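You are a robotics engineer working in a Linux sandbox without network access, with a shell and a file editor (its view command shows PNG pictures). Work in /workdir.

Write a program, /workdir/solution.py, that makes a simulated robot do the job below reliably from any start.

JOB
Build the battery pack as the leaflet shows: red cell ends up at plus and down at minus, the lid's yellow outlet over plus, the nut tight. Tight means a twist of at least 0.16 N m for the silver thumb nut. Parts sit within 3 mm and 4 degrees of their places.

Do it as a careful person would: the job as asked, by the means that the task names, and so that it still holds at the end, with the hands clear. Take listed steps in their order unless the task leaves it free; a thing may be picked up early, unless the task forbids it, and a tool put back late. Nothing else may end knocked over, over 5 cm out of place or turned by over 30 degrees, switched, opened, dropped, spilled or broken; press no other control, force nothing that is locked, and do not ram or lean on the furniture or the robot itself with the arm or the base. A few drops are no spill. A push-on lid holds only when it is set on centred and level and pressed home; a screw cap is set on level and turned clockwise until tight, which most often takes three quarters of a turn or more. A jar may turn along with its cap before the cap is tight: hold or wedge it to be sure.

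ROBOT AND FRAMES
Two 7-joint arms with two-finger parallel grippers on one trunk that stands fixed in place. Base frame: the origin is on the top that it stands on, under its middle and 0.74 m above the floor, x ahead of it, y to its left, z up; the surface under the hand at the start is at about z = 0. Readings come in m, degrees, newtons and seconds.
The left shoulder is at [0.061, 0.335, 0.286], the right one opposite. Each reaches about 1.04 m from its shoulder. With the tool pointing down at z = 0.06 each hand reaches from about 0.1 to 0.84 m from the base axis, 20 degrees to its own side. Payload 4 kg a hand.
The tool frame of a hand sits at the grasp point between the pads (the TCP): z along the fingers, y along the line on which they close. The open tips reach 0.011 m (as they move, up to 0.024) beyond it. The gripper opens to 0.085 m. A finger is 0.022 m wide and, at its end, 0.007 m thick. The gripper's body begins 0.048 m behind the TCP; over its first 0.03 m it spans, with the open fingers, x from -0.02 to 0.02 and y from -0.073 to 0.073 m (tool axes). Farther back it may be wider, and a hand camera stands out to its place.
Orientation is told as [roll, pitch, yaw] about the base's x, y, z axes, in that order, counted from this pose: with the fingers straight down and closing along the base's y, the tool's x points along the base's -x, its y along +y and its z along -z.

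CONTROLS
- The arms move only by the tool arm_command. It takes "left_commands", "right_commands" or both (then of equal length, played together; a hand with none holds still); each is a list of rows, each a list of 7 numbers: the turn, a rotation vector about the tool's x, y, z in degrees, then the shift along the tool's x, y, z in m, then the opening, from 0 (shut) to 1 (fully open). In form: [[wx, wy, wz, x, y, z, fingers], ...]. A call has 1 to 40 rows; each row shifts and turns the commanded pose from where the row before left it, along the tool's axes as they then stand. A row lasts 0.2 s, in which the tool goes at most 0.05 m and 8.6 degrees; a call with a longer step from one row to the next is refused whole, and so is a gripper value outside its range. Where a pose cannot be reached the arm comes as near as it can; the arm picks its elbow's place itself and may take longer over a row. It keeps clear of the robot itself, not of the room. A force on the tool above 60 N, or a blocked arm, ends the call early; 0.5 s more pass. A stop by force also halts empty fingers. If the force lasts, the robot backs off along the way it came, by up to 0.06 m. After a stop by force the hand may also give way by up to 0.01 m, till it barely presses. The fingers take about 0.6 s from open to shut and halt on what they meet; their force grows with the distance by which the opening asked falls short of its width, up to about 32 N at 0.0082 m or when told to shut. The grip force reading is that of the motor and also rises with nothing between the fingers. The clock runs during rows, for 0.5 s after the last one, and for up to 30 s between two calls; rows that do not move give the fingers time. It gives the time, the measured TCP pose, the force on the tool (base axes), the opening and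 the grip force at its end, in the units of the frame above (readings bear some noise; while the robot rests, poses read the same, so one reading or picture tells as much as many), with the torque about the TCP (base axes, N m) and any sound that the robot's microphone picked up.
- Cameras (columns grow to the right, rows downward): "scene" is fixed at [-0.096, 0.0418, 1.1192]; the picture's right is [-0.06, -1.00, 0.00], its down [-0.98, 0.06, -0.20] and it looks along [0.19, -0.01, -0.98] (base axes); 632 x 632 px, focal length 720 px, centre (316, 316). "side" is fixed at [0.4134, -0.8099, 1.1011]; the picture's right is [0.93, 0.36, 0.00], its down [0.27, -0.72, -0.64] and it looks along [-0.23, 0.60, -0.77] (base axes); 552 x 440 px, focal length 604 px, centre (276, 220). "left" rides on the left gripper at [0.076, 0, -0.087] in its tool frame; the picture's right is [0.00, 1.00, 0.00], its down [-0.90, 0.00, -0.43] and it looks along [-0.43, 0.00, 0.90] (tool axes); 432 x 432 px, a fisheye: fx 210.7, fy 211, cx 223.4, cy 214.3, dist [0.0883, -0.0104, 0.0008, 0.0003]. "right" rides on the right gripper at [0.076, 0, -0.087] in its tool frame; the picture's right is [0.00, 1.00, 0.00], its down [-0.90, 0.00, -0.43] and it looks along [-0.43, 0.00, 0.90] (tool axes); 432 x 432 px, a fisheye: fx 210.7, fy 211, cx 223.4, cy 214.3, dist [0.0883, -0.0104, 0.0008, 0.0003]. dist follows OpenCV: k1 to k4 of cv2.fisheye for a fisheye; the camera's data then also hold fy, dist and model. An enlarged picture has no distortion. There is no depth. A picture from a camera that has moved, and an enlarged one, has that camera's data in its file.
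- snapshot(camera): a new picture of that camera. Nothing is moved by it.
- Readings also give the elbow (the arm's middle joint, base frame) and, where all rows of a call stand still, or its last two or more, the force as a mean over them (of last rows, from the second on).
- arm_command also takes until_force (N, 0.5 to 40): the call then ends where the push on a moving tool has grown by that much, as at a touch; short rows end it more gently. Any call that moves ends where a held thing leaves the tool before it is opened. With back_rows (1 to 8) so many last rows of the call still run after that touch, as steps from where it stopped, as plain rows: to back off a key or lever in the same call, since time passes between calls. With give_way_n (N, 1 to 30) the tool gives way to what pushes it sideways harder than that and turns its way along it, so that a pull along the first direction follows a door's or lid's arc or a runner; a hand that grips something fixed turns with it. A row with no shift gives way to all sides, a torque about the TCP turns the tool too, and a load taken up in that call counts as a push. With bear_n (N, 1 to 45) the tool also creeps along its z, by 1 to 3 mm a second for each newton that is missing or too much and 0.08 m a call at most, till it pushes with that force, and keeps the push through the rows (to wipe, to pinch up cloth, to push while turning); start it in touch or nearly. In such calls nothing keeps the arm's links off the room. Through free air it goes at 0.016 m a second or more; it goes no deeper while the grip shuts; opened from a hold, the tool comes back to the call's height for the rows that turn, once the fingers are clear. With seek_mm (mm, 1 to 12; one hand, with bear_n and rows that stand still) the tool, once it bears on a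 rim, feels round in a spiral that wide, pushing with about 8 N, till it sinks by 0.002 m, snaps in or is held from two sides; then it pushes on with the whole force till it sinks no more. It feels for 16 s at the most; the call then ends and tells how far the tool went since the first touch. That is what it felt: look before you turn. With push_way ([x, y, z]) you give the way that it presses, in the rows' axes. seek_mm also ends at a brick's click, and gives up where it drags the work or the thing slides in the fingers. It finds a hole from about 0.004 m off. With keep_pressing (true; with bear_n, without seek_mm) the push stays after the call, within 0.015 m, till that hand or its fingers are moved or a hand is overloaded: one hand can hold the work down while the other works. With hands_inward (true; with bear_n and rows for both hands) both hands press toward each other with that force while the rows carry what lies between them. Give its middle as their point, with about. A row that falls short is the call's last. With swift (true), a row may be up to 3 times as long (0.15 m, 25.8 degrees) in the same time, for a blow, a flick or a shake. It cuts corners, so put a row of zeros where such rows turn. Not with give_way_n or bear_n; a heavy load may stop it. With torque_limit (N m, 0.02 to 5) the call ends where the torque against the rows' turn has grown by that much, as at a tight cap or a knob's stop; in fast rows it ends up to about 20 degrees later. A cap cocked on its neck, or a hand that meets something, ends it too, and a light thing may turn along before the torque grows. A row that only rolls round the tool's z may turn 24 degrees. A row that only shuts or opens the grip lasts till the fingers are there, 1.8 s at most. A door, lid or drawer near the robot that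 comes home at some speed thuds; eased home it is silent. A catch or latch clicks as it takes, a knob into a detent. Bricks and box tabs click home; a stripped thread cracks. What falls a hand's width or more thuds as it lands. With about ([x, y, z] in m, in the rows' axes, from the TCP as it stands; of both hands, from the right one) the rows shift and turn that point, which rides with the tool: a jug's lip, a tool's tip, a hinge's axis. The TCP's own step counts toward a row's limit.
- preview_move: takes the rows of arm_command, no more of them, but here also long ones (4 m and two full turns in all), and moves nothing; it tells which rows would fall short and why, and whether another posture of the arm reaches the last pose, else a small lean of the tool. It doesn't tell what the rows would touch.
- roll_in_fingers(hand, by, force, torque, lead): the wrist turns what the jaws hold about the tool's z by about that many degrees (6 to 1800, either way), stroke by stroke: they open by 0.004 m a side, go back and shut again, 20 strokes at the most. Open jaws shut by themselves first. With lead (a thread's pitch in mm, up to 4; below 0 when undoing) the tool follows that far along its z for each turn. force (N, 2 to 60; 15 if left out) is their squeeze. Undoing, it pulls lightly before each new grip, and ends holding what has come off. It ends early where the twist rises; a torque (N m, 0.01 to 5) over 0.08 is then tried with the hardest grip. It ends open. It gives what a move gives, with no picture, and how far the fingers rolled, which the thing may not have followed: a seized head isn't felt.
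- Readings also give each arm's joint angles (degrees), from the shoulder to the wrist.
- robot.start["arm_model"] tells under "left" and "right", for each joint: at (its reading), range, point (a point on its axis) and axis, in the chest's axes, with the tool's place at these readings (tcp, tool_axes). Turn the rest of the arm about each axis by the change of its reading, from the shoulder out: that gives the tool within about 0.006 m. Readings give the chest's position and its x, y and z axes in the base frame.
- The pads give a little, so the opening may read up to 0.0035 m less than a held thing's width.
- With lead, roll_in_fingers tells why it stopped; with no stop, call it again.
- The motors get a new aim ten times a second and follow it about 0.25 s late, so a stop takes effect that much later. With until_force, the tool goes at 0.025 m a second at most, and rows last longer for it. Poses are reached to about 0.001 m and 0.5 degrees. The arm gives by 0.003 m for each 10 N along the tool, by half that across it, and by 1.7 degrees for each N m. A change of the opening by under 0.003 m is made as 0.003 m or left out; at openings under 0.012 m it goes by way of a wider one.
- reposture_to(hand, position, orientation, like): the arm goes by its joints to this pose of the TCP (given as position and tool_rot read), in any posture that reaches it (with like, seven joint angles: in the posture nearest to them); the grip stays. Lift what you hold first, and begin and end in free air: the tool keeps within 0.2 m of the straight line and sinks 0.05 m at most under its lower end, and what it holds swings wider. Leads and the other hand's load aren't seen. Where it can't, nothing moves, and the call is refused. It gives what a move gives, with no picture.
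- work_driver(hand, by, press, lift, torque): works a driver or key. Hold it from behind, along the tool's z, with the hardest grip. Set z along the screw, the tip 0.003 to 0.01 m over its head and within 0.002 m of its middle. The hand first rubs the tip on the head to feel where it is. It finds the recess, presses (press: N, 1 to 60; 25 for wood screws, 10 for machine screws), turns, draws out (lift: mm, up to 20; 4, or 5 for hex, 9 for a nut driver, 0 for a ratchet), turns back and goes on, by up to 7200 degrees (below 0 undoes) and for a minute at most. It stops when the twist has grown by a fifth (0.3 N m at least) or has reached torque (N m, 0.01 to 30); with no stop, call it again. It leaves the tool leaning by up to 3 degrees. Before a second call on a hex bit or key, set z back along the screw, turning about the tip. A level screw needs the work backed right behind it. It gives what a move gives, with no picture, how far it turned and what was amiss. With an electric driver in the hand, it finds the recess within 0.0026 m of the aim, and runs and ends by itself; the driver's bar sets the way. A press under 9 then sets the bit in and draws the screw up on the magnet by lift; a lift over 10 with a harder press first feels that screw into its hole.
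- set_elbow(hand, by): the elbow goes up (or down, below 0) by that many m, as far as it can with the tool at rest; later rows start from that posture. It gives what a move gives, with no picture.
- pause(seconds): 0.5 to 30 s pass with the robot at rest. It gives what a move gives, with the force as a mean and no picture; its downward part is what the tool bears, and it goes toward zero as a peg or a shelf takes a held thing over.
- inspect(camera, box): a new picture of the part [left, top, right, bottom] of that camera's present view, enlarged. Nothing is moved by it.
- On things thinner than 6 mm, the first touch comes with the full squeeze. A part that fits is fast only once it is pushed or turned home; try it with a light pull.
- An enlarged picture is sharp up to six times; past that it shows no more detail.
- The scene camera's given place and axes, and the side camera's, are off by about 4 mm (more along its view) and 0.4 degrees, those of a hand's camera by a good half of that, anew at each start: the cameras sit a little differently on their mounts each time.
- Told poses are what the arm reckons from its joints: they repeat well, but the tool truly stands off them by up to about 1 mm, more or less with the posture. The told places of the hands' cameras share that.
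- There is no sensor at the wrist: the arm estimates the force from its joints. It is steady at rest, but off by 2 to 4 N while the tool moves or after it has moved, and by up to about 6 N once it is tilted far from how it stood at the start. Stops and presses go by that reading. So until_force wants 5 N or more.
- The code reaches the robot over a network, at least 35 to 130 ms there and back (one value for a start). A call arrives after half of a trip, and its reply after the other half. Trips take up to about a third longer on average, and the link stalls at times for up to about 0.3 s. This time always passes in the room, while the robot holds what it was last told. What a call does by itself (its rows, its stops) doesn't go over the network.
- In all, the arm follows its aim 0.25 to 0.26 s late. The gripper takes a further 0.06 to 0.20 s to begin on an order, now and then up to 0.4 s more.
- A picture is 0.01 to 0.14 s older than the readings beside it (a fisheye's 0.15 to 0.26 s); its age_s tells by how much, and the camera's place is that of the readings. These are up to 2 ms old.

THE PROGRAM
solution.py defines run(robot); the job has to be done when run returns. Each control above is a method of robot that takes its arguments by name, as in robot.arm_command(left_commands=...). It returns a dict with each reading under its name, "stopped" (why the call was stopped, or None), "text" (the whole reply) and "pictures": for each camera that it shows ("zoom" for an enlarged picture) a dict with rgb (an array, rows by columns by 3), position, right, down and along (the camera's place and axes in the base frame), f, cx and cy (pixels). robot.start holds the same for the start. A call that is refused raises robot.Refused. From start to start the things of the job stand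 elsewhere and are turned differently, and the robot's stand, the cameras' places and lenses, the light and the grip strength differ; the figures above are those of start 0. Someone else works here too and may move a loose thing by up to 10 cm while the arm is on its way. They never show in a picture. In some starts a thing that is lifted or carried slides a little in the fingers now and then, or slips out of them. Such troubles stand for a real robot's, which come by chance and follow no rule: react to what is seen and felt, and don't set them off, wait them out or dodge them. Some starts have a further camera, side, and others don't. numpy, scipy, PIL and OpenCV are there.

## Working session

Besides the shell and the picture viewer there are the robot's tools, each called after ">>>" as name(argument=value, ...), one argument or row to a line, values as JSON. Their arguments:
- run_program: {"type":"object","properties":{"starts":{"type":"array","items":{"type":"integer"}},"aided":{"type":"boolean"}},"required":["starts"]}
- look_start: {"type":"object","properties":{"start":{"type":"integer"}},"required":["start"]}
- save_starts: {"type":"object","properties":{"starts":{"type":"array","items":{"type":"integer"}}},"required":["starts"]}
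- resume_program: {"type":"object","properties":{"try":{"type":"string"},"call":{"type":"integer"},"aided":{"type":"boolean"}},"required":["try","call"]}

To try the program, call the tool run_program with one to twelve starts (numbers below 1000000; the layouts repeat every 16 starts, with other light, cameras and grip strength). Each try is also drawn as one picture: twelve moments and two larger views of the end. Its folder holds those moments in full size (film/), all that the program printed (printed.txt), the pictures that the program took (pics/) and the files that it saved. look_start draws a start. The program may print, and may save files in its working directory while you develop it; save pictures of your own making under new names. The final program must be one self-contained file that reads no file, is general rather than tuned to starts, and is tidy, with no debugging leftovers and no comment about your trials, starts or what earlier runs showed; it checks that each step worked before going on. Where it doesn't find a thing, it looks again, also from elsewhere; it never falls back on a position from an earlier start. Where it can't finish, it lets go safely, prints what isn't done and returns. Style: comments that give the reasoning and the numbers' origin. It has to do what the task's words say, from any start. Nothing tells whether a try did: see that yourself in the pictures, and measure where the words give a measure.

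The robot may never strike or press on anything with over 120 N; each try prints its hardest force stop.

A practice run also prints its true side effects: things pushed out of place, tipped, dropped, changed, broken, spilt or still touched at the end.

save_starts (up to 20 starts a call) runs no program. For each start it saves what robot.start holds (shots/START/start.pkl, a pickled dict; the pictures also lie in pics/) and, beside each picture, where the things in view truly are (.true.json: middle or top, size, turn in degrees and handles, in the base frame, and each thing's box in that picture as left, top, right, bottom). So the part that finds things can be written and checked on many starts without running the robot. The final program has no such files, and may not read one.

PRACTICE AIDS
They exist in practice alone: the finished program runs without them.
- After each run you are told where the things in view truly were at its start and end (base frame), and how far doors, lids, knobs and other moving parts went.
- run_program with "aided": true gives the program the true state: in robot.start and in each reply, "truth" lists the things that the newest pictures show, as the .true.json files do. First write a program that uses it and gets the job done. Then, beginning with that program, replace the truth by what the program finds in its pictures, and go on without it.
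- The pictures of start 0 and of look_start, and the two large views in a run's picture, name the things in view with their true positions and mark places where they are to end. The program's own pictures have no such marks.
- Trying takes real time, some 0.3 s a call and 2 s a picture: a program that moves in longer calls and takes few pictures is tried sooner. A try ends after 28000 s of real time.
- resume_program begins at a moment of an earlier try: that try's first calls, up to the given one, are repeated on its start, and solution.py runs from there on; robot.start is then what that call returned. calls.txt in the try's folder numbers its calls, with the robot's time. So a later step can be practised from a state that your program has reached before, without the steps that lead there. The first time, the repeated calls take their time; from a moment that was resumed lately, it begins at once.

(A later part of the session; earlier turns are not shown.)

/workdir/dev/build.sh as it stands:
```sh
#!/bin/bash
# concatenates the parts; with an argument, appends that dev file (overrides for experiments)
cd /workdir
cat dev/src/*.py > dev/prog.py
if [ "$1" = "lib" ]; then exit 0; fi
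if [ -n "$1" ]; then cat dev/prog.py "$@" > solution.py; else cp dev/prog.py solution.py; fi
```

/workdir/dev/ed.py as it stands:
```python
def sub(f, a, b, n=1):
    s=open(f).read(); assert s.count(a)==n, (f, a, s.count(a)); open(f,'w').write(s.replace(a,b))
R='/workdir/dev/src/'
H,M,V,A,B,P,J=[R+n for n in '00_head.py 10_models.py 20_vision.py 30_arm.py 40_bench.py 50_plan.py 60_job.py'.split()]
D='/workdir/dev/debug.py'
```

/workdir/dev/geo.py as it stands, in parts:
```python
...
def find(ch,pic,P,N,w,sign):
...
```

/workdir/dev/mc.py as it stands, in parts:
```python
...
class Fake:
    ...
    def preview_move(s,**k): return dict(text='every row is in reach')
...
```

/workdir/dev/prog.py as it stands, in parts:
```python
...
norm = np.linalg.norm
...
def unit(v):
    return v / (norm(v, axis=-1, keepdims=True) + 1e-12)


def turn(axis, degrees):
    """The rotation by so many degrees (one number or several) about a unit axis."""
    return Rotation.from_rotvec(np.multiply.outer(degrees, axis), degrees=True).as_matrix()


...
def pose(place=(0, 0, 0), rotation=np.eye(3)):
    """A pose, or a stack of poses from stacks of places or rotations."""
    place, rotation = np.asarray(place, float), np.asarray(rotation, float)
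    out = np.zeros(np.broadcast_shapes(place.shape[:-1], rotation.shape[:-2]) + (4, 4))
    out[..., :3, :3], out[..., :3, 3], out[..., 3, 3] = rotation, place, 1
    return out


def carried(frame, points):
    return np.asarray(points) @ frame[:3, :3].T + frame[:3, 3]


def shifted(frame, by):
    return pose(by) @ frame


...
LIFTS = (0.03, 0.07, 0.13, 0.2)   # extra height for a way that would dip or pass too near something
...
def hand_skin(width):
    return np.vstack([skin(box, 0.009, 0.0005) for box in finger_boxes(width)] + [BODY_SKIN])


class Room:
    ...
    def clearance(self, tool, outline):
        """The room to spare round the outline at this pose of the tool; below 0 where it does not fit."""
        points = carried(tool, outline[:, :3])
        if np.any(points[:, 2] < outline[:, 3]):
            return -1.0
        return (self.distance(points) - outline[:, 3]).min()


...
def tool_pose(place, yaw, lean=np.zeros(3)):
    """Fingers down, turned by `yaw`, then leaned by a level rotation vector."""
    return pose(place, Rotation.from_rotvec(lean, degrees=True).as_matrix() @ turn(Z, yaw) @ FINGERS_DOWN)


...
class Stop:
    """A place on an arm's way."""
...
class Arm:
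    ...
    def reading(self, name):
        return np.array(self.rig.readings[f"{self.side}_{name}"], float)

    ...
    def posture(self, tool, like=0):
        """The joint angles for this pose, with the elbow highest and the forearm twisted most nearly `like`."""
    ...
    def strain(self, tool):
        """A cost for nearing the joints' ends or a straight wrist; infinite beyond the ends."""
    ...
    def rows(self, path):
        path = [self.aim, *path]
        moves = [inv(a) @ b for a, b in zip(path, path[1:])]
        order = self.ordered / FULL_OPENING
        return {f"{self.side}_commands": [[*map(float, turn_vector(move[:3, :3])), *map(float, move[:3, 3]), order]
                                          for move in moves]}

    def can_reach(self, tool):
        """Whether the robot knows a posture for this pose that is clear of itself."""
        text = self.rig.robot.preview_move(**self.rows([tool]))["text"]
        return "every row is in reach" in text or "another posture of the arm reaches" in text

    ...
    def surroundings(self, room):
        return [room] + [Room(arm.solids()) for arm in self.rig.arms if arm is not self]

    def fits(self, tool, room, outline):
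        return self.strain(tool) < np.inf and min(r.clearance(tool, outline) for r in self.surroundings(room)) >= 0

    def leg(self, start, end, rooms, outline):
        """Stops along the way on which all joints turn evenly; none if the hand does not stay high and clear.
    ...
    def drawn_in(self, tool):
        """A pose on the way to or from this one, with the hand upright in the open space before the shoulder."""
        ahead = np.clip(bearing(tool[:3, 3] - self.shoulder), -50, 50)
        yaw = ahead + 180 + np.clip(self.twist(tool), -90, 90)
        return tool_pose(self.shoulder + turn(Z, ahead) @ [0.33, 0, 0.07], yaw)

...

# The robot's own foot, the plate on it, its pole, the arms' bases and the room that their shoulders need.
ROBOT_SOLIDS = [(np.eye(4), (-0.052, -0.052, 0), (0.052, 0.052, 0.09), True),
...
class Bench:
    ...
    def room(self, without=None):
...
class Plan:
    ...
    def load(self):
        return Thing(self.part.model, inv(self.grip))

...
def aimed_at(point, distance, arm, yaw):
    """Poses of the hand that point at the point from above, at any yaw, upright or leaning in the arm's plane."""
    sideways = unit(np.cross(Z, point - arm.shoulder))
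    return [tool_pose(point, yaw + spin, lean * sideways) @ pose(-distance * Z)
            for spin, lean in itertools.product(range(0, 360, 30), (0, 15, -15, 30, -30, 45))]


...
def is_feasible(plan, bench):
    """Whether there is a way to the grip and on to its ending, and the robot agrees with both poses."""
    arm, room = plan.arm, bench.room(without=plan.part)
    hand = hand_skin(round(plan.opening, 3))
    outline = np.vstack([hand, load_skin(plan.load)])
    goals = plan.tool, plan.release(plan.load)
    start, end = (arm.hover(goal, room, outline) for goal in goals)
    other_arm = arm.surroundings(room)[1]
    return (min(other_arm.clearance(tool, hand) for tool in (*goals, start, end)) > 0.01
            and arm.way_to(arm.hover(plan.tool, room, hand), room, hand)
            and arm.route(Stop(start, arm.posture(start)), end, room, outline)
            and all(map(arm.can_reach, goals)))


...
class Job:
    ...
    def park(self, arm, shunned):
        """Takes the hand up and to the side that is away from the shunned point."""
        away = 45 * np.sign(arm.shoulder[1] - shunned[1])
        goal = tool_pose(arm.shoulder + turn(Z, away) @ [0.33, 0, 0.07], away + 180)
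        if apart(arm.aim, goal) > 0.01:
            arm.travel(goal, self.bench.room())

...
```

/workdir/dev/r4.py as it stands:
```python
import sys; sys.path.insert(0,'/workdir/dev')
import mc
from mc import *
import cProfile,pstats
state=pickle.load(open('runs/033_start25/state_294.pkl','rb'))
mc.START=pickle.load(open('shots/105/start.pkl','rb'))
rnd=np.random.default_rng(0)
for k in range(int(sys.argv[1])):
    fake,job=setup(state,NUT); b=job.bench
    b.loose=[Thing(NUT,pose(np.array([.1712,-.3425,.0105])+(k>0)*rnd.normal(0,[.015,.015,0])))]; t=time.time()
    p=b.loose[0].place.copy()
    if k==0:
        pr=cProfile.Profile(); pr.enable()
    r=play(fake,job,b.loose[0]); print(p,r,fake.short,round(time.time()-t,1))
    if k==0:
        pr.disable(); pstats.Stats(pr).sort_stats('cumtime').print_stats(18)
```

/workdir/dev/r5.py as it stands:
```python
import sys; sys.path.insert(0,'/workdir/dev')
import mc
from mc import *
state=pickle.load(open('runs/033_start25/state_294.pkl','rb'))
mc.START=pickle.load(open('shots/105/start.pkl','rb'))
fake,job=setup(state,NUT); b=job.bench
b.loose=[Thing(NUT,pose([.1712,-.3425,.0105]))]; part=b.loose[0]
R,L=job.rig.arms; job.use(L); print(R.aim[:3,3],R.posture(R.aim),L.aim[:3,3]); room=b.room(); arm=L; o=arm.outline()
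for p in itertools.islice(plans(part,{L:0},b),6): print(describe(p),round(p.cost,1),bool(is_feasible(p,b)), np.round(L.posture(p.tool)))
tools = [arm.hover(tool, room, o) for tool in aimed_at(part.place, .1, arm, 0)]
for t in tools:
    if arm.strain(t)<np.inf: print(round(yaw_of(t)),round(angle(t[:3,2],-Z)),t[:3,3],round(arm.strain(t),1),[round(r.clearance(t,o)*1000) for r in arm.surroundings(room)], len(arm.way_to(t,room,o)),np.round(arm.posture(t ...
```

```bash
cd /workdir; grep -h "REFUSED" runs/*/log.txt | cut -c1-420 | tail -20; grep -h "preview:" runs/*/log.txt | cut -c20-220 | sort | uniq -c | sort -rn | head -20; for v in 1 2 3; do grep -n -A5 "^ROBOT_SOLIDS" dev/src_v$v/40_bench.py | cut -c1-170; done
```

```text
[507.3 c271 r253]   REFUSED reposture_to it found no way there; nothing moved {'hand': 'right', 'position': [0.32418813281307385, -0.7500745012555619, 0.22351887117453012], 'orientation': [0.0, -25.000000000543693, 119.99999999999999], 'like': [-57.83263357533295, 49.418215555565624, -0.0, 50.55413884913379, -0.948141911618462, 105.00998150288132, -2.210046028317228]}
[628.7 c326 r301]   REFUSED reposture_to it found no way there; nothing moved {'hand': 'right', 'position': [0.15221687330074568, -0.5935476513543888, 0.20140401140127778], 'orientation': [-6.3611093629270335e-15, -25.000000000543682, 90.12775510619821], 'like': [-76.04676539307846, 21.914061782613622, -0.0, 105.8922966931954, -5.958427775910572, 76.6245787940234, -11.190249565434936]}
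[628.7 c327 r301]   REFUSED reposture_to it found no way there; nothing moved {'hand': 'right', 'position': [0.15221687330074568, -0.5552793081178798, 0.20140401140127778], 'orientation': [-6.3611093629270335e-15, -25.000000000543682, 90.12775510619821], 'like': [-74.61227290818115, 17.75827745846112, -0.0, 112.46771741448502, -6.641647953882816, 74.0973417323953, -12.060836425625563]}
[628.7 c328 r301]   REFUSED reposture_to it found no way there; nothing moved {'hand': 'right', 'position': [0.16779617533710284, -0.5005031171352314, 0.20140401140127778], 'orientation': [-6.3611093629270335e-15, -25.000000000543682, 90.12775510619821], 'like': [-69.3341041545137, 12.356091580225018, -0.0, 120.3665912238202, -9.017128279412919, 71.0862579236347, -15.809900847496294]}
[628.7 c329 r301]   REFUSED reposture_to it found no way there; nothing moved {'hand': 'right', 'position': [0.17927667830805555, -0.52821950311057, 0.20140401140127778], 'orientation': [-6.3611093629270335e-15, -25.000000000543682, 90.12775510619821], 'like': [-69.1774919054211, 15.797716709792454, -0.0, 115.42392505856263, -9.006876694960088, 72.55053430656422, -16.178417945256598]}
[687.0 c358 r326]   REFUSED reposture_to it found no way there; nothing moved {'hand': 'right', 'position': [0.15221630089205399, -0.593290937170399, 0.18342292758230794], 'orientation': [0.0, -25.000000000543668, 90.1277551061982], 'like': [-76.03809482476231, 23.511681794570013, -0.0, 107.46281043514658, -6.050672923102882, 73.47311632842533, -10.854167452064887]}
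[687.0 c359 r326]   REFUSED reposture_to it found no way there; nothing moved {'hand': 'right', 'position': [0.15221630089205399, -0.5550225939338901, 0.18342292758230794], 'orientation': [0.0, -25.000000000543668, 90.1277551061982], 'like': [-74.60176322681664, 19.515120936770053, -0.0, 114.10093476640272, -6.771735638430381, 70.72955083211033, -11.653717536876337]}
[687.0 c360 r326]   REFUSED reposture_to it found no way there; nothing moved {'hand': 'right', 'position': [0.16779560292841117, -0.5002464029512417, 0.1534229275823079], 'orientation': [0.0, -25.000000000543668, 90.1277551061982], 'like': [-69.31803096984635, 18.076033865043176, -0.0, 124.65959853032736, -9.747997482090101, 61.20464644612267, -14.038926003783065]}
[687.0 c361 r326]   REFUSED reposture_to it found no way there; nothing moved {'hand': 'right', 'position': [0.17927610589936385, -0.5279627889265802, 0.1534229275823079], 'orientation': [0.0, -25.000000000543668, 90.1277551061982], 'like': [-69.16268453532707, 21.07151450795516, -0.0, 119.50733883239704, -9.628978862218911, 63.31445877419137, -14.556338559107516]}
[760.4 c393 r362]   REFUSED reposture_to it found no way there; nothing moved {'hand': 'right', 'position': [0.24683954541558006, -0.7608185520217144, 0.2989800161101468], 'orientation': [0.0, -45.00000000035457, -120.00000000000001], 'like': [-38.50783670059425, 16.659101030794673, -0.0, 106.00041881748002, 52.384533778883345, 61.987790135093945, 70.5816382072117]}
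[760.4 c394 r362]   REFUSED reposture_to it found no way there; nothing moved {'hand': 'right', 'position': [0.2197797404082702, -0.7878783570290243, 0.2389800161101468], 'orientation': [0.0, -45.00000000035457, -120.00000000000001], 'like': [-44.20289635649852, 21.73733690051082, -0.0, 111.99369773592878, 60.29868202389349, 52.10840877432006, 62.57859373982484]}
[760.4 c395 r362]   REFUSED reposture_to it found no way there; nothing moved {'hand': 'right', 'position': [0.285107888652089, -0.7608185520217144, 0.36898001611014686], 'orientation': [0.0, -45.00000000035457, -120.00000000000001], 'like': [-35.22618864319771, 16.28579901143128, -0.0, 92.37027382328813, 47.31925079465844, 73.30849393940929, 80.07056764631737]}
[760.4 c396 r363]   REFUSED reposture_to it found no way there; nothing moved {'hand': 'right', 'position': [0.2197797404082702, -0.8261467002655333, 0.2389800161101468], 'orientation': [0.0, -45.00000000035457, -120.00000000000001], 'like': [-48.032365204397266, 24.67329706752672, -0.0, 106.95962414284568, 60.327787372800614, 50.700740781265495, 66.69372590034835]}
[760.4 c397 r365]   REFUSED reposture_to it found no way there; nothing moved {'hand': 'right', 'position': [0.20534615927681918, -0.8276400864042941, 0.16898001611014685], 'orientation': [0.0, -45.00000000035457, 29.999999999999993], 'like': [-93.69801832748553, 52.39840572237941, -0.0, 66.8456360203157, -36.036240729886224, 89.82060767856369, -46.54703615220993]}
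[844.2 c430 r404]   REFUSED reposture_to it found no way there; nothing moved {'hand': 'right', 'position': [0.21521140710784348, -0.7801080297664303, 0.2192929887142107], 'orientation': [-0.21605783705753454, -55.07109995156522, -179.8228618592663], 'like': [-47.31385710543346, 52.31497529274388, -0.0, 65.25035835703642, 38.1846265598894, 103.21496798770053, 42.096797535789435]}
[1227.3 c636 r583]   REFUSED reposture_to it found no way there; nothing moved {'hand': 'right', 'position': [0.2515214987506849, -0.6706278716541939, 0.16850993854643434], 'orientation': [15.335210753900302, 36.48719608772621, 171.49201399620893], 'like': [-81.88458454817803, 13.793546047143863, -0.0, 140.91878669778094, 84.42408850931672, -28.430838077735086, -22.639662255382188]}
[1074.0 c564 r480]   REFUSED reposture_to it found no way there; nothing moved {'hand': 'right', 'position': [0.30216927738457205, -0.8189740609213214, 0.16603507536807421], 'orientation': [-39.14055038859373, 8.450267608224275, 26.68791401098154], 'like': [-56.52920797921771, 24.82824250673374, 1.85, 122.02574736495373, -58.64594402728528, -10.748365801606965, -30.940080645253346]}
[1074.0 c565 r480]   REFUSED reposture_to it found no way there; nothing moved {'hand': 'right', 'position': [0.34307307351965755, -0.7957579855175811, 0.1692469245373528], 'orientation': [-40.2822237961998, 7.283133845905363, 26.965050788106176], 'like': [-49.72836117835526, 24.745683087289855, 1.85, 122.2035618777854, -65.04096641678585, -13.703872050550089, -30.42096466396778]}
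[1074.0 c566 r480]   REFUSED reposture_to it found no way there; nothing moved {'hand': 'right', 'position': [0.32817750277021673, -0.8142190965881817, 0.16948938652533557], 'orientation': [-40.17900547535198, 7.984394497023456, 27.07634387970967], 'like': [-53.10099602055412, 25.291527424606294, 1.85, 121.02756466743156, -62.302236681498044, -12.130738545819625, -29.890560126064067]}
[1080.4 c568 r485]   REFUSED reposture_to it found no way there; nothing moved {'hand': 'right', 'position': [0.27973708554434207, -0.7703061187688153, 0.2601839465550865], 'orientation': [-1.2722218725854067e-14, 65.00000000008382, 89.99999999999997], 'like': [-35.1806945192001, 19.906844567873602, -0.0, 136.83813049017132, -67.1011425647023, -53.526497070238776, 23.660042743072136]}
     61  preview: right hand would fall short: row 9, 10, 11, 12 (row 9: joint 1 at its end (1 is at the shoulder); short by 0.014 m and 0.0 degrees; another posture of the arm reaches the
     58  preview: right hand would fall short: row 10, 11, 12, 13 (row 10: joint 1 at its end (1 is at the shoulder); short by 0.014 m and 0.0 degrees; another posture of the arm reaches t
     56  preview: right hand would fall short: row 7, 8, 9, 10 (row 7: joint 1 at its end (1 is at the shoulder); short by 0.012 m and 6.0 degrees; another posture of the arm reaches the l
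     56  preview: right hand would fall short: row 7, 8, 9, 10 (row 7: joint 1 at its end (1 is at the shoulder); short by 0.009 m and 4.0 degrees; another posture of the arm reaches the l
     54  preview: right hand would fall short: row 9, 10, 11, 12, 13, 14 (row 9: joint 1 at its end (1 is at the shoulder); short by 0.007 m and 5.0 degrees; another posture of the arm rea
     54  preview: right hand would fall short: row 5, 6 (row 5: joint 1 at its end (1 is at the shoulder); short by 0.024 m and 6.0 degrees; another posture of the arm reaches the last pos
     54  preview: right hand would fall short: row 17, 18, 19, 20 (row 17: joint 1 at its end (1 is at the shoulder); short by 0.014 m and 0.0 degrees; another posture of the arm reaches t
     51  preview: right hand would fall short: row 17, 18, 19, 20 (row 17: joint 1 at its end (1 is at the shoulder); short by 0.01 m and 1.0 degrees; another posture of the arm reaches th
     50  preview: right hand would fall short: row 5, 6, 7 (row 5: joint 1 at its end (1 is at the shoulder); short by 0.007 m and 2.0 degrees; another posture of the arm reaches the last 
     40  preview: right hand would fall short: row 13, 14, 15, 16 (row 13: joint 1 at its end (1 is at the shoulder); short by 0.009 m and 0.0 degrees; another posture of the arm reaches t
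     38  preview: right hand would fall short: row 13, 14, 15, 16 (row 13: joint 1 at its end (1 is at the shoulder); short by 0.01 m and 0.0 degrees; another posture of the arm reaches th
     29  preview: right hand would fall short: row 13, 14, 15, 16 (row 13: joint 1 at its end (1 is at the shoulder); short by 0.014 m and 0.0 degrees; another posture of the arm reaches t
     28  preview: right hand would fall short: row 9, 10, 11, 12, 13, 14 (row 9: joint 1 at its end (1 is at the shoulder); short by 0.004 m and 2.0 degrees; another posture of the arm rea
     27  preview: right hand would fall short: row 7, 8, 9, 10, 11, 12, 13 (row 7: joint 1 at its end (1 is at the shoulder); short by 0.007 m and 1.0 degrees; another posture of the arm r
     27  preview: right hand would fall short: row 7, 8, 9, 10, 11, 12 (row 7: joint 1 at its end (1 is at the shoulder); short by 0.021 m and 3.0 degrees; another posture of the arm reach
     27  preview: right hand would fall short: row 5, 6, 7 (row 5: joint 1 at its end (1 is at the shoulder); short by 0.009 m and 0.0 degrees; another posture of the arm reaches the last 
     27  preview: right hand would fall short: row 5, 6 (row 5: joint 1 at its end (1 is at the shoulder); short by 0.024 m and 0.0 degrees; another posture of the arm reaches the last pos
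     27  preview: right hand would fall short: row 4, 5, 6, 7 (row 4: joint 1 at its end (1 is at the shoulder); short by 0.005 m and 1.0 degrees; another posture of the arm reaches the la
     26  preview: right hand would fall short: row 5, 6, 7 (row 5: joint 1 at its end (1 is at the shoulder); short by 0.026 m and 3.0 degrees; another posture of the arm reaches the last 
     25  preview: right hand would fall short: row 10, 11, 12, 13, 14 (row 10: joint 1 at its end (1 is at the shoulder); short by 0.011 m and 8.0 degrees; another posture of the arm reach
12:ROBOT_SOLIDS = [(np.eye(4), (-0.052, -0.052, 0), (0.052, 0.052, 0.09), True),
13-                (np.eye(4), (-0.09, -0.02, 0.085), (0.08, 0.02, 0.106), False),
14-                (np.eye(4), (-0.03, -0.03, 0), (0.03, 0.03, 0.6), True),
15-                (pose([0.06, 0.33, 0]), (-0.06, -0.06, 0), (0.06, 0.06, 0.35), True),
16-                (pose([0.06, -0.33, 0]), (-0.06, -0.06, 0), (0.06, 0.06, 0.35), True)]
17-
12:ROBOT_SOLIDS = [(np.eye(4), (-0.052, -0.052, 0), (0.052, 0.052, 0.09), True),
13-                (np.eye(4), (-0.09, -0.02, 0.085), (0.08, 0.02, 0.106), False),
14-                (np.eye(4), (-0.03, -0.03, 0), (0.03, 0.03, 0.6), True),
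15-                (pose([0.06, 0.33, 0]), (-0.06, -0.06, 0), (0.06, 0.06, 0.35), True),
16-                (pose([0.06, -0.33, 0]), (-0.06, -0.06, 0), (0.06, 0.06, 0.35), True)]
17-
13:ROBOT_SOLIDS = [(np.eye(4), (-0.052, -0.052, 0), (0.052, 0.052, 0.09), True),
14-                (np.eye(4), (-0.09, -0.02, 0.085), (0.08, 0.02, 0.106), False),
15-                (np.eye(4), (-0.03, -0.03, 0), (0.03, 0.03, 0.6), True)]
16:ROBOT_SOLIDS += [(pose([0.06, y, 0]), (-radius, -radius, low), (radius, radius, high), True)
17-                 for y in (0.335, -0.335) for radius, low, high in ((0.06, 0, 0.35), (0.08, 0.2, 0.5))]
18-
19-
20-def seated_at(seat, shell):
21-    return Thing(seat.model, shell.pose @ seat.pose, floor=seat.floor)
```

```bash
cd /workdir; cat > dev/x_base.py <<'E'

def run(robot):
    import pickle
    job = Job(robot); R, L = job.rig.arms; room = job.bench.room()
    job.park(R, L.shoulder); job.park(L, R.shoulder)
    rnd = np.random.default_rng(0); out = []
    hand = hand_skin(0.037)
    for arm in (R, L):
        n = 0
        while n < 350:
            r = rnd.uniform(0.06, 0.16); az = rnd.uniform(-70, -20) if arm is R else rnd.uniform(-20, 70)
            p = R.shoulder * [1, 1, 0] + turn(Z, az) @ [r, 0, rnd.uniform(0.03, 0.16)]
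            yaw = az + 180 + rnd.uniform(-60, 60) if arm is R else rnd.uniform(0, 360)
            tool = tool_pose(p, yaw) @ pose(rotation=turn(Y, rnd.uniform(-60, 60)))
            if arm.strain(tool) == np.inf: continue
            pts = carried(tool, hand[:, :3]); d = norm((pts - R.shoulder)[:, :2], axis=1)
            if d.min() > 0.1 or d.min() < 0.04: continue
            text = robot.preview_move(**arm.rows([tool]))["text"]; n += 1
            out.append((arm.side, tool, text))
    pickle.dump(out, open('base.pkl', 'wb'))
E
dev/build.sh dev/x_base.py
```

```text
(no output)
```

>>> run_program(
  starts=[105],
  aided=true,
)

```text
start 105: the program ran to its end; ended at 95 s after 705 calls; force stops 0; side effects: none; picture: runs/036_start105/film.png
truly, at the start (base frame, m): 
truly, at the end (base frame, m):
```

```bash
cd /workdir; dev/build.sh; cat > dev/r6.py <<'E'
import sys; sys.path.insert(0,'/workdir/dev')
from prog import *
import pickle,re,collections
out=pickle.load(open('runs/036_start105/base.pkl','rb')); hand=hand_skin(.037)
S=np.array([.06,-.33,0])
for side in('right','left'):
    rows=[]
    for s,tool,text in out:
        if s!=side: continue
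        ok="every row is in reach" in text or "another posture of the arm reaches" in text
        pts=carried(tool,hand[:,:3]); d=norm((pts-S)[:,:2],axis=1)
        lo=d[pts[:,2]<.2].min() if (pts[:,2]<.2).any() else 1; hi=d[pts[:,2]>=.2].min() if (pts[:,2]>=.2).any() else 1
        rows.append((ok,lo,hi,text))
    print(side,len(rows),sum(r[0] for r in rows))
    for b in np.arange(.04,.1,.005):
        a=[r[0] for r in rows if b<=r[1]<b+.005 and r[2]>.11]; c=[r[0] for r in rows if b<=r[2]<b+.005 and r[1]>r[2]]
        print('%.3f low ok %d/%d   high ok %d/%d'%(b,sum(a),len(a),sum(c),len(c)))
    print(collections.Counter(re.sub(r'[\d.]+','',r[3][r[3].find('('):])[:150] for r in rows if not r[0]).most_common(6))
E
python3 dev/r6.py
```

```text
right 350 291
0.040 low ok 2/8   high ok 0/0
0.045 low ok 5/11   high ok 0/0
0.050 low ok 9/14   high ok 0/0
0.055 low ok 6/12   high ok 0/0
0.060 low ok 18/22   high ok 0/0
0.065 low ok 19/19   high ok 0/0
0.070 low ok 14/14   high ok 0/0
0.075 low ok 21/21   high ok 2/2
0.080 low ok 18/18   high ok 1/1
0.085 low ok 29/29   high ok 2/2
0.090 low ok 25/25   high ok 4/4
0.095 low ok 32/32   high ok 1/1
[("(row : the arm would meet the robot's body; short by  m and  degrees; no clear posture reaches the last pose from here; it does with the tool turned b", 53), ("(row : the arm would meet the robot's body; short by  m and  degrees; no clear posture reaches the last pose from here)", 6)]
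left 350 264
0.040 low ok 1/2   high ok 2/10
0.045 low ok 1/3   high ok 2/6
0.050 low ok 1/1   high ok 2/9
0.055 low ok 1/4   high ok 14/15
0.060 low ok 4/4   high ok 11/11
0.065 low ok 2/2   high ok 5/5
0.070 low ok 4/4   high ok 5/5
0.075 low ok 7/7   high ok 4/4
0.080 low ok 7/7   high ok 4/4
0.085 low ok 16/16   high ok 7/7
0.090 low ok 7/7   high ok 3/3
0.095 low ok 20/20   high ok 2/2
[("(row : the arm would meet the robot's body; short by  m and  degrees; no clear posture reaches the last pose from here; it does with the tool turned b", 56), ("(row : the arm would meet the robot's body; short by  m and  degrees; no clear posture reaches the last pose from here)", 9), ('(row : the arm would meet the other arm; short by  m and  degrees; no clear posture reaches the last pose from here; it does with the tool turned by [', 9), ('(row : joint  at its end ( is at the shoulder); short by  m and  degrees; no clear posture reaches the last pose from here; it does with the tool turn', 8), ('(row : joint ,  at its end ( is at the shoulder); short by  m and  degrees; no clear posture reaches the last pose from here; it does with the tool tu', 3), ('(row : joint ,  at its end ( is at the shoulder); short by  m and  degrees; no clear posture reaches the last pose from here)', 1)]
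```

```bash
cd /workdir; python3 - <<'E'
import sys; sys.path.insert(0,'dev')
from ed import *
s=open(B).read(); a=s.index("# The robot's own foot"); b=s.index("def seated_at")
s=s[:a]+'''# The robot's own foot, the plate on it, its pole, and the arms' bases with the room that the robot leaves round them.
ROBOT_SOLIDS = [(np.eye(4), (-0.052, -0.052, 0), (0.052, 0.052, 0.09), True),
                (np.eye(4), (-0.09, -0.02, 0.085), (0.08, 0.02, 0.106), False),
                (np.eye(4), (-0.03, -0.03, 0), (0.03, 0.03, 0.6), True),
                *((pose([0.06, y, 0]), (-0.06, -0.06, 0), (0.06, 0.06, 0.35), True) for y in (0.33, -0.33))]


'''+s[b:]
open(B,'w').write(s)
E
dev/build.sh lib; sed -i 's/if k==0:/if k<0:/' dev/r4.py; OMP_NUM_THREADS=1 python3 dev/r4.py 24 | cut -c1-220
```

```text
[ 0.171 -0.343  0.011] (True, 2, ['right left=1 yaw -120 lean 35 -> [ 370. -650.   10.] yaw 120 lean 35', 'right left=0 yaw 138 lean 0 -> [ 250. -430.  103.] yaw -150 lean 0']) 0 10.4
[ 0.173 -0.351  0.011] (False, 8, ['SETBACK no view', 'SETBACK no view', 'SETBACK no view', 'SETBACK no view', 'SETBACK no view', 'SETBACK no view', 'SETBACK no view', 'SETBACK no view']) 0 10.3
[ 0.191 -0.328  0.011] (True, 2, ['right left=1 yaw -135 lean 35 -> [ 370. -650.   10.] yaw 120 lean 35', 'right left=0 yaw 132 lean 0 -> [ 250. -430.  103.] yaw -150 lean 0']) 0 11.3
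[ 0.152 -0.352  0.011] (False, 8, ['SETBACK no view', 'SETBACK no view', 'SETBACK no view', 'SETBACK no view', 'SETBACK no view', 'SETBACK no view', 'SETBACK no view', 'SETBACK no view']) 0 11.7
[ 0.136 -0.346  0.011] (True, 2, ['right left=1 yaw 180 lean 35 -> [ 370. -650.   10.] yaw 120 lean 35', 'right left=0 yaw 135 lean 0 -> [ 250. -430.  103.] yaw -150 lean 0']) 0 11.4
[ 0.16  -0.351  0.011] (False, 8, ['SETBACK no view', 'SETBACK no view', 'SETBACK no view', 'SETBACK no view', 'SETBACK no view', 'SETBACK no view', 'SETBACK no view', 'SETBACK no view']) 0 11.9
[ 0.177 -0.327  0.011] (True, 2, ['right left=1 yaw -135 lean 35 -> [ 370. -650.   10.] yaw 120 lean 35', 'right left=0 yaw 132 lean 0 -> [ 250. -430.  103.] yaw -150 lean 0']) 0 11.8
[ 0.192 -0.352  0.011] (True, 2, ['left left=1 yaw 180 lean 6 -> [390. -70.  10.] yaw 120 lean 6', 'right left=0 yaw -135 lean 0 -> [ 250. -430.  103.] yaw -150 lean 0']) 0 12.7
[ 0.185 -0.341  0.011] (True, 2, ['right left=1 yaw -120 lean 35 -> [ 370. -650.   10.] yaw 120 lean 35', 'right left=0 yaw 138 lean 0 -> [ 250. -430.  103.] yaw -150 lean 0']) 0 11.9
[ 0.157 -0.349  0.011] (True, 2, ['right left=1 yaw -135 lean 35 -> [ 370. -650.   10.] yaw 120 lean 35', 'right left=0 yaw 132 lean 0 -> [ 250. -430.  103.] yaw -150 lean 0']) 0 10.7
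[ 0.156 -0.346  0.011] (True, 2, ['right left=1 yaw -135 lean 35 -> [ 370. -650.   10.] yaw 120 lean 35', 'right left=0 yaw 132 lean 0 -> [ 250. -430.  103.] yaw -150 lean 0']) 0 10.4
[ 0.179 -0.339  0.011] (True, 2, ['right left=1 yaw -120 lean 35 -> [ 370. -650.   10.] yaw 120 lean 35', 'right left=0 yaw 138 lean 0 -> [ 250. -430.  103.] yaw -150 lean 0']) 0 10.1
[ 0.161 -0.344  0.011] (True, 2, ['right left=1 yaw -135 lean 35 -> [ 370. -650.   10.] yaw 120 lean 35', 'right left=0 yaw 132 lean 0 -> [ 250. -430.  103.] yaw -150 lean 0']) 0 11.2
[ 0.194 -0.361  0.011] (False, 8, ['SETBACK the left arm found no way to its goal', 'SETBACK the left arm found no way to its goal', 'SETBACK the left arm found no way to its goal', 'SETBACK the left arm found no way to 
[ 0.191 -0.331  0.011] (True, 2, ['right left=1 yaw -120 lean 35 -> [ 370. -650.   10.] yaw 120 lean 35', 'right left=0 yaw 138 lean 0 -> [ 250. -430.  103.] yaw -150 lean 0']) 0 10.8
[ 0.166 -0.321  0.011] (True, 2, ['right left=1 yaw -150 lean 35 -> [ 370. -650.   10.] yaw 120 lean 35', 'right left=0 yaw 127 lean 0 -> [ 250. -430.  103.] yaw -150 lean 0']) 0 10.9
[ 0.198 -0.323  0.011] (True, 2, ['right left=1 yaw -135 lean 35 -> [ 370. -650.   10.] yaw 120 lean 35', 'right left=0 yaw 132 lean 0 -> [ 250. -430.  103.] yaw -150 lean 0']) 0 10.8
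[ 0.153 -0.343  0.011] (False, 8, ['SETBACK no view', 'SETBACK no view', 'SETBACK no view', 'SETBACK no view', 'SETBACK no view', 'SETBACK no view', 'SETBACK no view', 'SETBACK no view']) 0 11.0
[ 0.152 -0.337  0.011] (True, 2, ['right left=1 yaw -150 lean 35 -> [ 370. -650.   10.] yaw 120 lean 35', 'right left=0 yaw 127 lean 0 -> [ 250. -430.  103.] yaw -150 lean 0']) 0 10.0
[ 0.182 -0.36   0.011] (False, 8, ['SETBACK no view', 'SETBACK no view', 'SETBACK no view', 'SETBACK no view', 'SETBACK no view', 'SETBACK no view', 'SETBACK no view', 'SETBACK no view']) 0 10.1
[ 0.165 -0.36   0.011] (False, 8, ['SETBACK no view', 'SETBACK no view', 'SETBACK no view', 'SETBACK no view', 'SETBACK no view', 'SETBACK no view', 'SETBACK no view', 'SETBACK no view']) 0 10.0
[ 0.164 -0.338  0.011] (True, 2, ['right left=1 yaw -135 lean 35 -> [ 370. -650.   10.] yaw 120 lean 35', 'right left=0 yaw 132 lean 0 -> [ 250. -430.  103.] yaw -150 lean 0']) 0 10.4
[ 0.195 -0.323  0.011] (True, 2, ['right left=1 yaw -135 lean 35 -> [ 370. -650.   10.] yaw 120 lean 35', 'right left=0 yaw 132 lean 0 -> [ 250. -430.  103.] yaw -150 lean 0']) 0 10.8
[ 0.138 -0.342  0.011] (False, 8, ['SETBACK no view', 'SETBACK no view', 'SETBACK no view', 'SETBACK no view', 'SETBACK no view', 'SETBACK no view', 'SETBACK no view', 'SETBACK no view']) 0 11.4
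```

```bash
cd /workdir; python3 - <<'E'
import sys; sys.path.insert(0,'dev')
from ed import *
sub(P,'''    """Poses of the hand that point at the point from above, at any yaw, upright or leaning in the arm's plane."""
    sideways = unit(np.cross(Z, point - arm.shoulder))
''','''    """Poses that point at the point from above, at any yaw, upright or leaning to or from the nearest shoulder."""
    sideways = unit(np.cross(Z, min((point - other.shoulder for other in arm.rig.arms), key=norm)))
''')
sub(P,'''    other_arm = arm.surroundings(room)[1]
    return (min(other_arm.clearance(tool, hand) for tool in (*goals, start, end)) > 0.01
''','''    return (all(arm.fits(tool, room, hand) for tool in (*goals, start))
''')
E
dev/build.sh lib; OMP_NUM_THREADS=1 python3 dev/r4.py 24 | cut -c1-220
```

```text
[ 0.171 -0.343  0.011] (True, 2, ['right left=1 yaw -120 lean 35 -> [ 370. -650.   10.] yaw 120 lean 35', 'right left=0 yaw 138 lean 0 -> [ 250. -430.  103.] yaw -150 lean 0']) 0 10.5
[ 0.173 -0.351  0.011] (False, 8, ['SETBACK no view', 'SETBACK no view', 'SETBACK no view', 'SETBACK no view', 'SETBACK no view', 'SETBACK no view', 'SETBACK no view', 'SETBACK no view']) 0 10.0
[ 0.191 -0.328  0.011] (True, 2, ['right left=1 yaw -135 lean 35 -> [ 370. -650.   10.] yaw 120 lean 35', 'right left=0 yaw 132 lean 0 -> [ 250. -430.  103.] yaw -150 lean 0']) 0 11.0
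[ 0.152 -0.352  0.011] (False, 8, ['SETBACK no view', 'SETBACK no view', 'SETBACK no view', 'SETBACK no view', 'SETBACK no view', 'SETBACK no view', 'SETBACK no view', 'SETBACK no view']) 0 11.5
[ 0.136 -0.346  0.011] (True, 2, ['right left=1 yaw 180 lean 35 -> [ 370. -650.   10.] yaw 120 lean 35', 'right left=0 yaw 135 lean 0 -> [ 250. -430.  103.] yaw -150 lean 0']) 0 11.2
[ 0.16  -0.351  0.011] (False, 8, ['SETBACK no view', 'SETBACK no view', 'SETBACK no view', 'SETBACK no view', 'SETBACK no view', 'SETBACK no view', 'SETBACK no view', 'SETBACK no view']) 0 10.5
[ 0.177 -0.327  0.011] (True, 2, ['right left=1 yaw -135 lean 35 -> [ 370. -650.   10.] yaw 120 lean 35', 'right left=0 yaw 132 lean 0 -> [ 250. -430.  103.] yaw -150 lean 0']) 0 11.5
[ 0.192 -0.352  0.011] (True, 2, ['left left=1 yaw 180 lean 0 -> [390. -70.  10.] yaw 120 lean 0', 'right left=0 yaw -135 lean 0 -> [ 250. -430.  103.] yaw -150 lean 0']) 0 13.0
[ 0.185 -0.341  0.011] (True, 2, ['right left=1 yaw -120 lean 35 -> [ 370. -650.   10.] yaw 120 lean 35', 'right left=0 yaw 138 lean 0 -> [ 250. -430.  103.] yaw -150 lean 0']) 0 11.6
[ 0.157 -0.349  0.011] (True, 2, ['right left=1 yaw -135 lean 35 -> [ 370. -650.   10.] yaw 120 lean 35', 'right left=0 yaw 132 lean 0 -> [ 250. -430.  103.] yaw -150 lean 0']) 0 12.0
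[ 0.156 -0.346  0.011] (True, 2, ['right left=1 yaw -135 lean 35 -> [ 370. -650.   10.] yaw 120 lean 35', 'right left=0 yaw 132 lean 0 -> [ 250. -430.  103.] yaw -150 lean 0']) 0 11.8
[ 0.179 -0.339  0.011] (True, 2, ['right left=1 yaw -120 lean 35 -> [ 370. -650.   10.] yaw 120 lean 35', 'right left=0 yaw 138 lean 0 -> [ 250. -430.  103.] yaw -150 lean 0']) 0 11.5
[ 0.161 -0.344  0.011] (True, 2, ['right left=1 yaw -135 lean 35 -> [ 370. -650.   10.] yaw 120 lean 35', 'right left=0 yaw 132 lean 0 -> [ 250. -430.  103.] yaw -150 lean 0']) 0 13.0
[ 0.194 -0.361  0.011] (True, 2, ['left left=1 yaw 150 lean 0 -> [390. -70.  10.] yaw 120 lean 0', 'right left=0 yaw -135 lean 0 -> [ 250. -430.  103.] yaw -150 lean 0']) 0 11.9
[ 0.191 -0.331  0.011] (True, 2, ['right left=1 yaw -120 lean 35 -> [ 370. -650.   10.] yaw 120 lean 35', 'right left=0 yaw 138 lean 0 -> [ 250. -430.  103.] yaw -150 lean 0']) 0 12.9
[ 0.166 -0.321  0.011] (True, 2, ['right left=1 yaw -150 lean 35 -> [ 370. -650.   10.] yaw 120 lean 35', 'right left=0 yaw 127 lean 0 -> [ 250. -430.  103.] yaw -150 lean 0']) 0 12.5
[ 0.198 -0.323  0.011] (True, 2, ['right left=1 yaw -135 lean 35 -> [ 370. -650.   10.] yaw 120 lean 35', 'right left=0 yaw 132 lean 0 -> [ 250. -430.  103.] yaw -150 lean 0']) 0 12.8
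[ 0.153 -0.343  0.011] (True, 2, ['left left=1 yaw -165 lean 25 -> [390. -70.  10.] yaw 120 lean 25', 'right left=0 yaw -142 lean 0 -> [ 250. -430.  103.] yaw -150 lean 0']) 0 14.9
[ 0.152 -0.337  0.011] (True, 2, ['right left=1 yaw -150 lean 35 -> [ 370. -650.   10.] yaw 120 lean 35', 'right left=0 yaw 127 lean 0 -> [ 250. -430.  103.] yaw -150 lean 0']) 0 14.6
[ 0.182 -0.36   0.011] (False, 8, ['SETBACK no view', 'SETBACK no view', 'SETBACK no view', 'SETBACK no view', 'SETBACK no view', 'SETBACK no view', 'SETBACK no view', 'SETBACK no view']) 0 14.2
[ 0.165 -0.36   0.011] (False, 8, ['SETBACK no view', 'SETBACK no view', 'SETBACK no view', 'SETBACK no view', 'SETBACK no view', 'SETBACK no view', 'SETBACK no view', 'SETBACK no view']) 0 13.6
[ 0.164 -0.338  0.011] (True, 2, ['right left=1 yaw -135 lean 35 -> [ 370. -650.   10.] yaw 120 lean 35', 'right left=0 yaw 132 lean 0 -> [ 250. -430.  103.] yaw -150 lean 0']) 0 14.0
[ 0.195 -0.323  0.011] (True, 2, ['right left=1 yaw -135 lean 35 -> [ 370. -650.   10.] yaw 120 lean 35', 'right left=0 yaw 132 lean 0 -> [ 250. -430.  103.] yaw -150 lean 0']) 0 12.5
[ 0.138 -0.342  0.011] (False, 8, ['drag [0. 0. 0.]', 'SETBACK the nut could not be taken where it lay', 'drag [0. 0. 0.]', 'SETBACK the nut could not be taken where it lay', 'drag [0. 0. 0.]', 'SETBACK the nut could not
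```

```bash
cd /workdir; sed -i 's/\[.1712,-.3425,.0105\]/[.173,-.351,.0105]/' dev/r5.py; cat >> dev/r5.py <<'E'
t=[t for t in tools if arm.fits(t,room,o)]
t.sort(key=arm.strain); t=t[0]; print(t[:3,3])
st=Stop(arm.aim,arm.reading('joint angles')); rooms=arm.surroundings(room)
for name,via in (('goal',t),('drawn',arm.drawn_in(t)),*(('lift%.2f'%l,shifted(t,l*Z)) for l in LIFTS)):
    print(name,via[:3,3],round(arm.strain(via),1),[round(r.clearance(via,o)*1000) for r in rooms], len(arm.leg(st,Stop(via,arm.posture(via)),rooms,o)), len(arm.leg(Stop(via,arm.posture(via)),Stop(t,arm.posture(t)),rooms,o)))
E
OMP_NUM_THREADS=1 python3 dev/r5.py | cut -c1-260
```

```text
[ 0.293 -0.563  0.356] [-45.      2.388  -0.     94.84   -0.     82.772  -0.   ] [0.293 0.563 0.356]
left left=1 yaw 180 lean 12 -> [390. -70.  10.] yaw 120 lean 12 37.0 True [ 75.  72.   0.  33. -12.  78. -72.]
left left=1 yaw 180 lean 12 -> [390. -70.  10.] yaw 150 lean 12 37.0 True [ 75.  72.   0.  33. -12.  78. -72.]
left left=1 yaw 180 lean 6 -> [390. -70.  10.] yaw 120 lean 6 37.1 False [ 78.  70.   0.  37.  -6.  74. -76.]
left left=1 yaw 180 lean 6 -> [390. -70.  10.] yaw 150 lean 6 37.1 False [ 78.  70.   0.  37.  -6.  74. -76.]
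left left=1 yaw 60 lean 45 -> [390. -70.  10.] yaw 120 lean 45 42.5 True [ 65.  58.   0.  87. -84.  36. 128.]
left left=1 yaw 60 lean 45 -> [390. -70.  10.] yaw 150 lean 45 42.5 True [ 65.  58.   0.  87. -84.  36. 128.]
0 0 [ 0.173 -0.351  0.119] 0.8 [-47, -37] 0 [81. 64.  0. 33.  0. 83. 99.]
0 15 [ 0.148 -0.346  0.124] 0.2 [-64, -68] 0 [89. 58.  0. 47. 15. 72. 86.]
0 30 [ 0.124 -0.342  0.128] 0.1 [-61, -71] 0 [98. 58.  0. 53. 32. 71. 71.]
30 0 [ 0.173 -0.351  0.119] 0.5 [-34, -44] 0 [81. 64.  0. 33.  0. 83. 69.]
30 15 [ 0.148 -0.346  0.129] 0.0 [-59, -69] 0 [89. 58.  0. 46. 15. 73. 57.]
30 30 [ 0.124 -0.342  0.138] 0.0 [-62, -71] 0 [98. 57.  0. 53. 32. 72. 42.]
60 0 [ 0.173 -0.351  0.119] 0.5 [-21, -17] 0 [81. 64.  0. 33.  0. 83. 39.]
60 15 [ 0.148 -0.346  0.132] 0.0 [-61, -70] 0 [89. 58.  0. 46. 15. 73. 27.]
60 30 [ 0.124 -0.342  0.143] 0.0 [-60, -67] 0 [98. 57.  0. 52. 32. 72. 12.]
90 0 [ 0.173 -0.351  0.119] 0.4 [-21, -11] 0 [81. 64.  0. 33.  0. 83.  9.]
90 15 [ 0.148 -0.346  0.132] 0.0 [-58, -68] 0 [89. 58.  0. 46. 15. 73. -3.]
90 30 [ 0.124 -0.342  0.143] 0.0 [-59, -70] 0 [ 98.  57.   0.  52.  32.  72. -18.]
120 0 [ 0.173 -0.351  0.119] 0.5 [-9, -25] 0 [ 81.  64.   0.  33.   0.  83. -21.]
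120 15 [ 0.148 -0.346  0.13 ] 0.0 [-62, -66] 0 [ 89.  58.   0.  46.  15.  73. -33.]
120 30 [ 0.124 -0.342  0.14 ] 0.0 [-63, -72] 0 [ 98.  57.   0.  52.  32.  72. -48.]
150 0 [ 0.173 -0.351  0.119] 0.5 [-10, -18] 0 [ 81.  64.   0.  33.   0.  83. -51.]
150 15 [ 0.148 -0.346  0.126] 0.1 [-65, -67] 0 [ 89.  58.   0.  47.  15.  73. -64.]
150 30 [ 0.124 -0.342  0.131] 0.2 [-60, -67] 0 [ 98.  58.   0.  53.  32.  71. -79.]
180 0 [ 0.173 -0.351  0.119] 0.6 [-8, -17] 0 [ 81.  64.   0.  33.   0.  83. -81.]
180 15 [ 0.148 -0.346  0.124] 0.3 [-57, -68] 0 [ 89.  58.   0.  47.  15.  72. -94.]
180 30 [ 0.124 -0.342  0.128] 0.6 [-61, -71] 0 [  98.   58.    0.   53.   32.   71. -109.]
-150 0 [ 0.173 -0.351  0.119] 1.1 [-9, -25] 0 [  81.   64.    0.   33.    0.   83. -111.]
-150 15 [ 0.148 -0.346  0.129] 1.0 [-59, -65] 0 [  89.   58.    0.   46.   15.   73. -123.]
-150 30 [ 0.124 -0.342  0.138] 1.5 [-62, -71] 0 [  98.   57.    0.   53.   32.   72. -138.]
-120 0 [ 0.173 -0.351  0.119] 2.0 [-21, -17] 0 [  81.   64.    0.   33.    0.   83. -141.]
-120 15 [ 0.148 -0.346  0.132] 2.3 [-61, -70] 0 [  89.   58.    0.   46.   15.   73. -153.]
-90 30 [ 0.124 -0.342  0.143] 2.8 [-59, -70] 0 [ 98.  57.   0.  52.  32.  72. 162.]
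-60 0 [ 0.173 -0.351  0.119] 3.1 [-24, -34] 0 [ 81.  64.   0.  33.   0.  83. 159.]
-60 15 [ 0.148 -0.346  0.13 ] 1.9 [-62, -67] 0 [ 89.  58.   0.  46.  15.  73. 147.]
-60 30 [ 0.124 -0.342  0.14 ] 1.2 [-63, -72] 0 [ 98.  57.   0.  52.  32.  72. 132.]
-30 0 [ 0.173 -0.351  0.119] 1.6 [-39, -41] 0 [ 81.  64.   0.  33.   0.  83. 129.]
-30 15 [ 0.148 -0.346  0.126] 0.8 [-60, -67] 0 [ 89.  58.   0.  47.  15.  73. 116.]
-30 30 [ 0.124 -0.342  0.131] 0.4 [-60, -67] 0 [ 98.  58.   0.  53.  32.  71. 101.]Traceback (most recent call last):
  File "/workdir/dev/r5.py", line 14, in <module>
    t.sort(key=arm.strain); t=t[0]; print(t[:3,3])
                              ~^^^
IndexError: list index out of range
```

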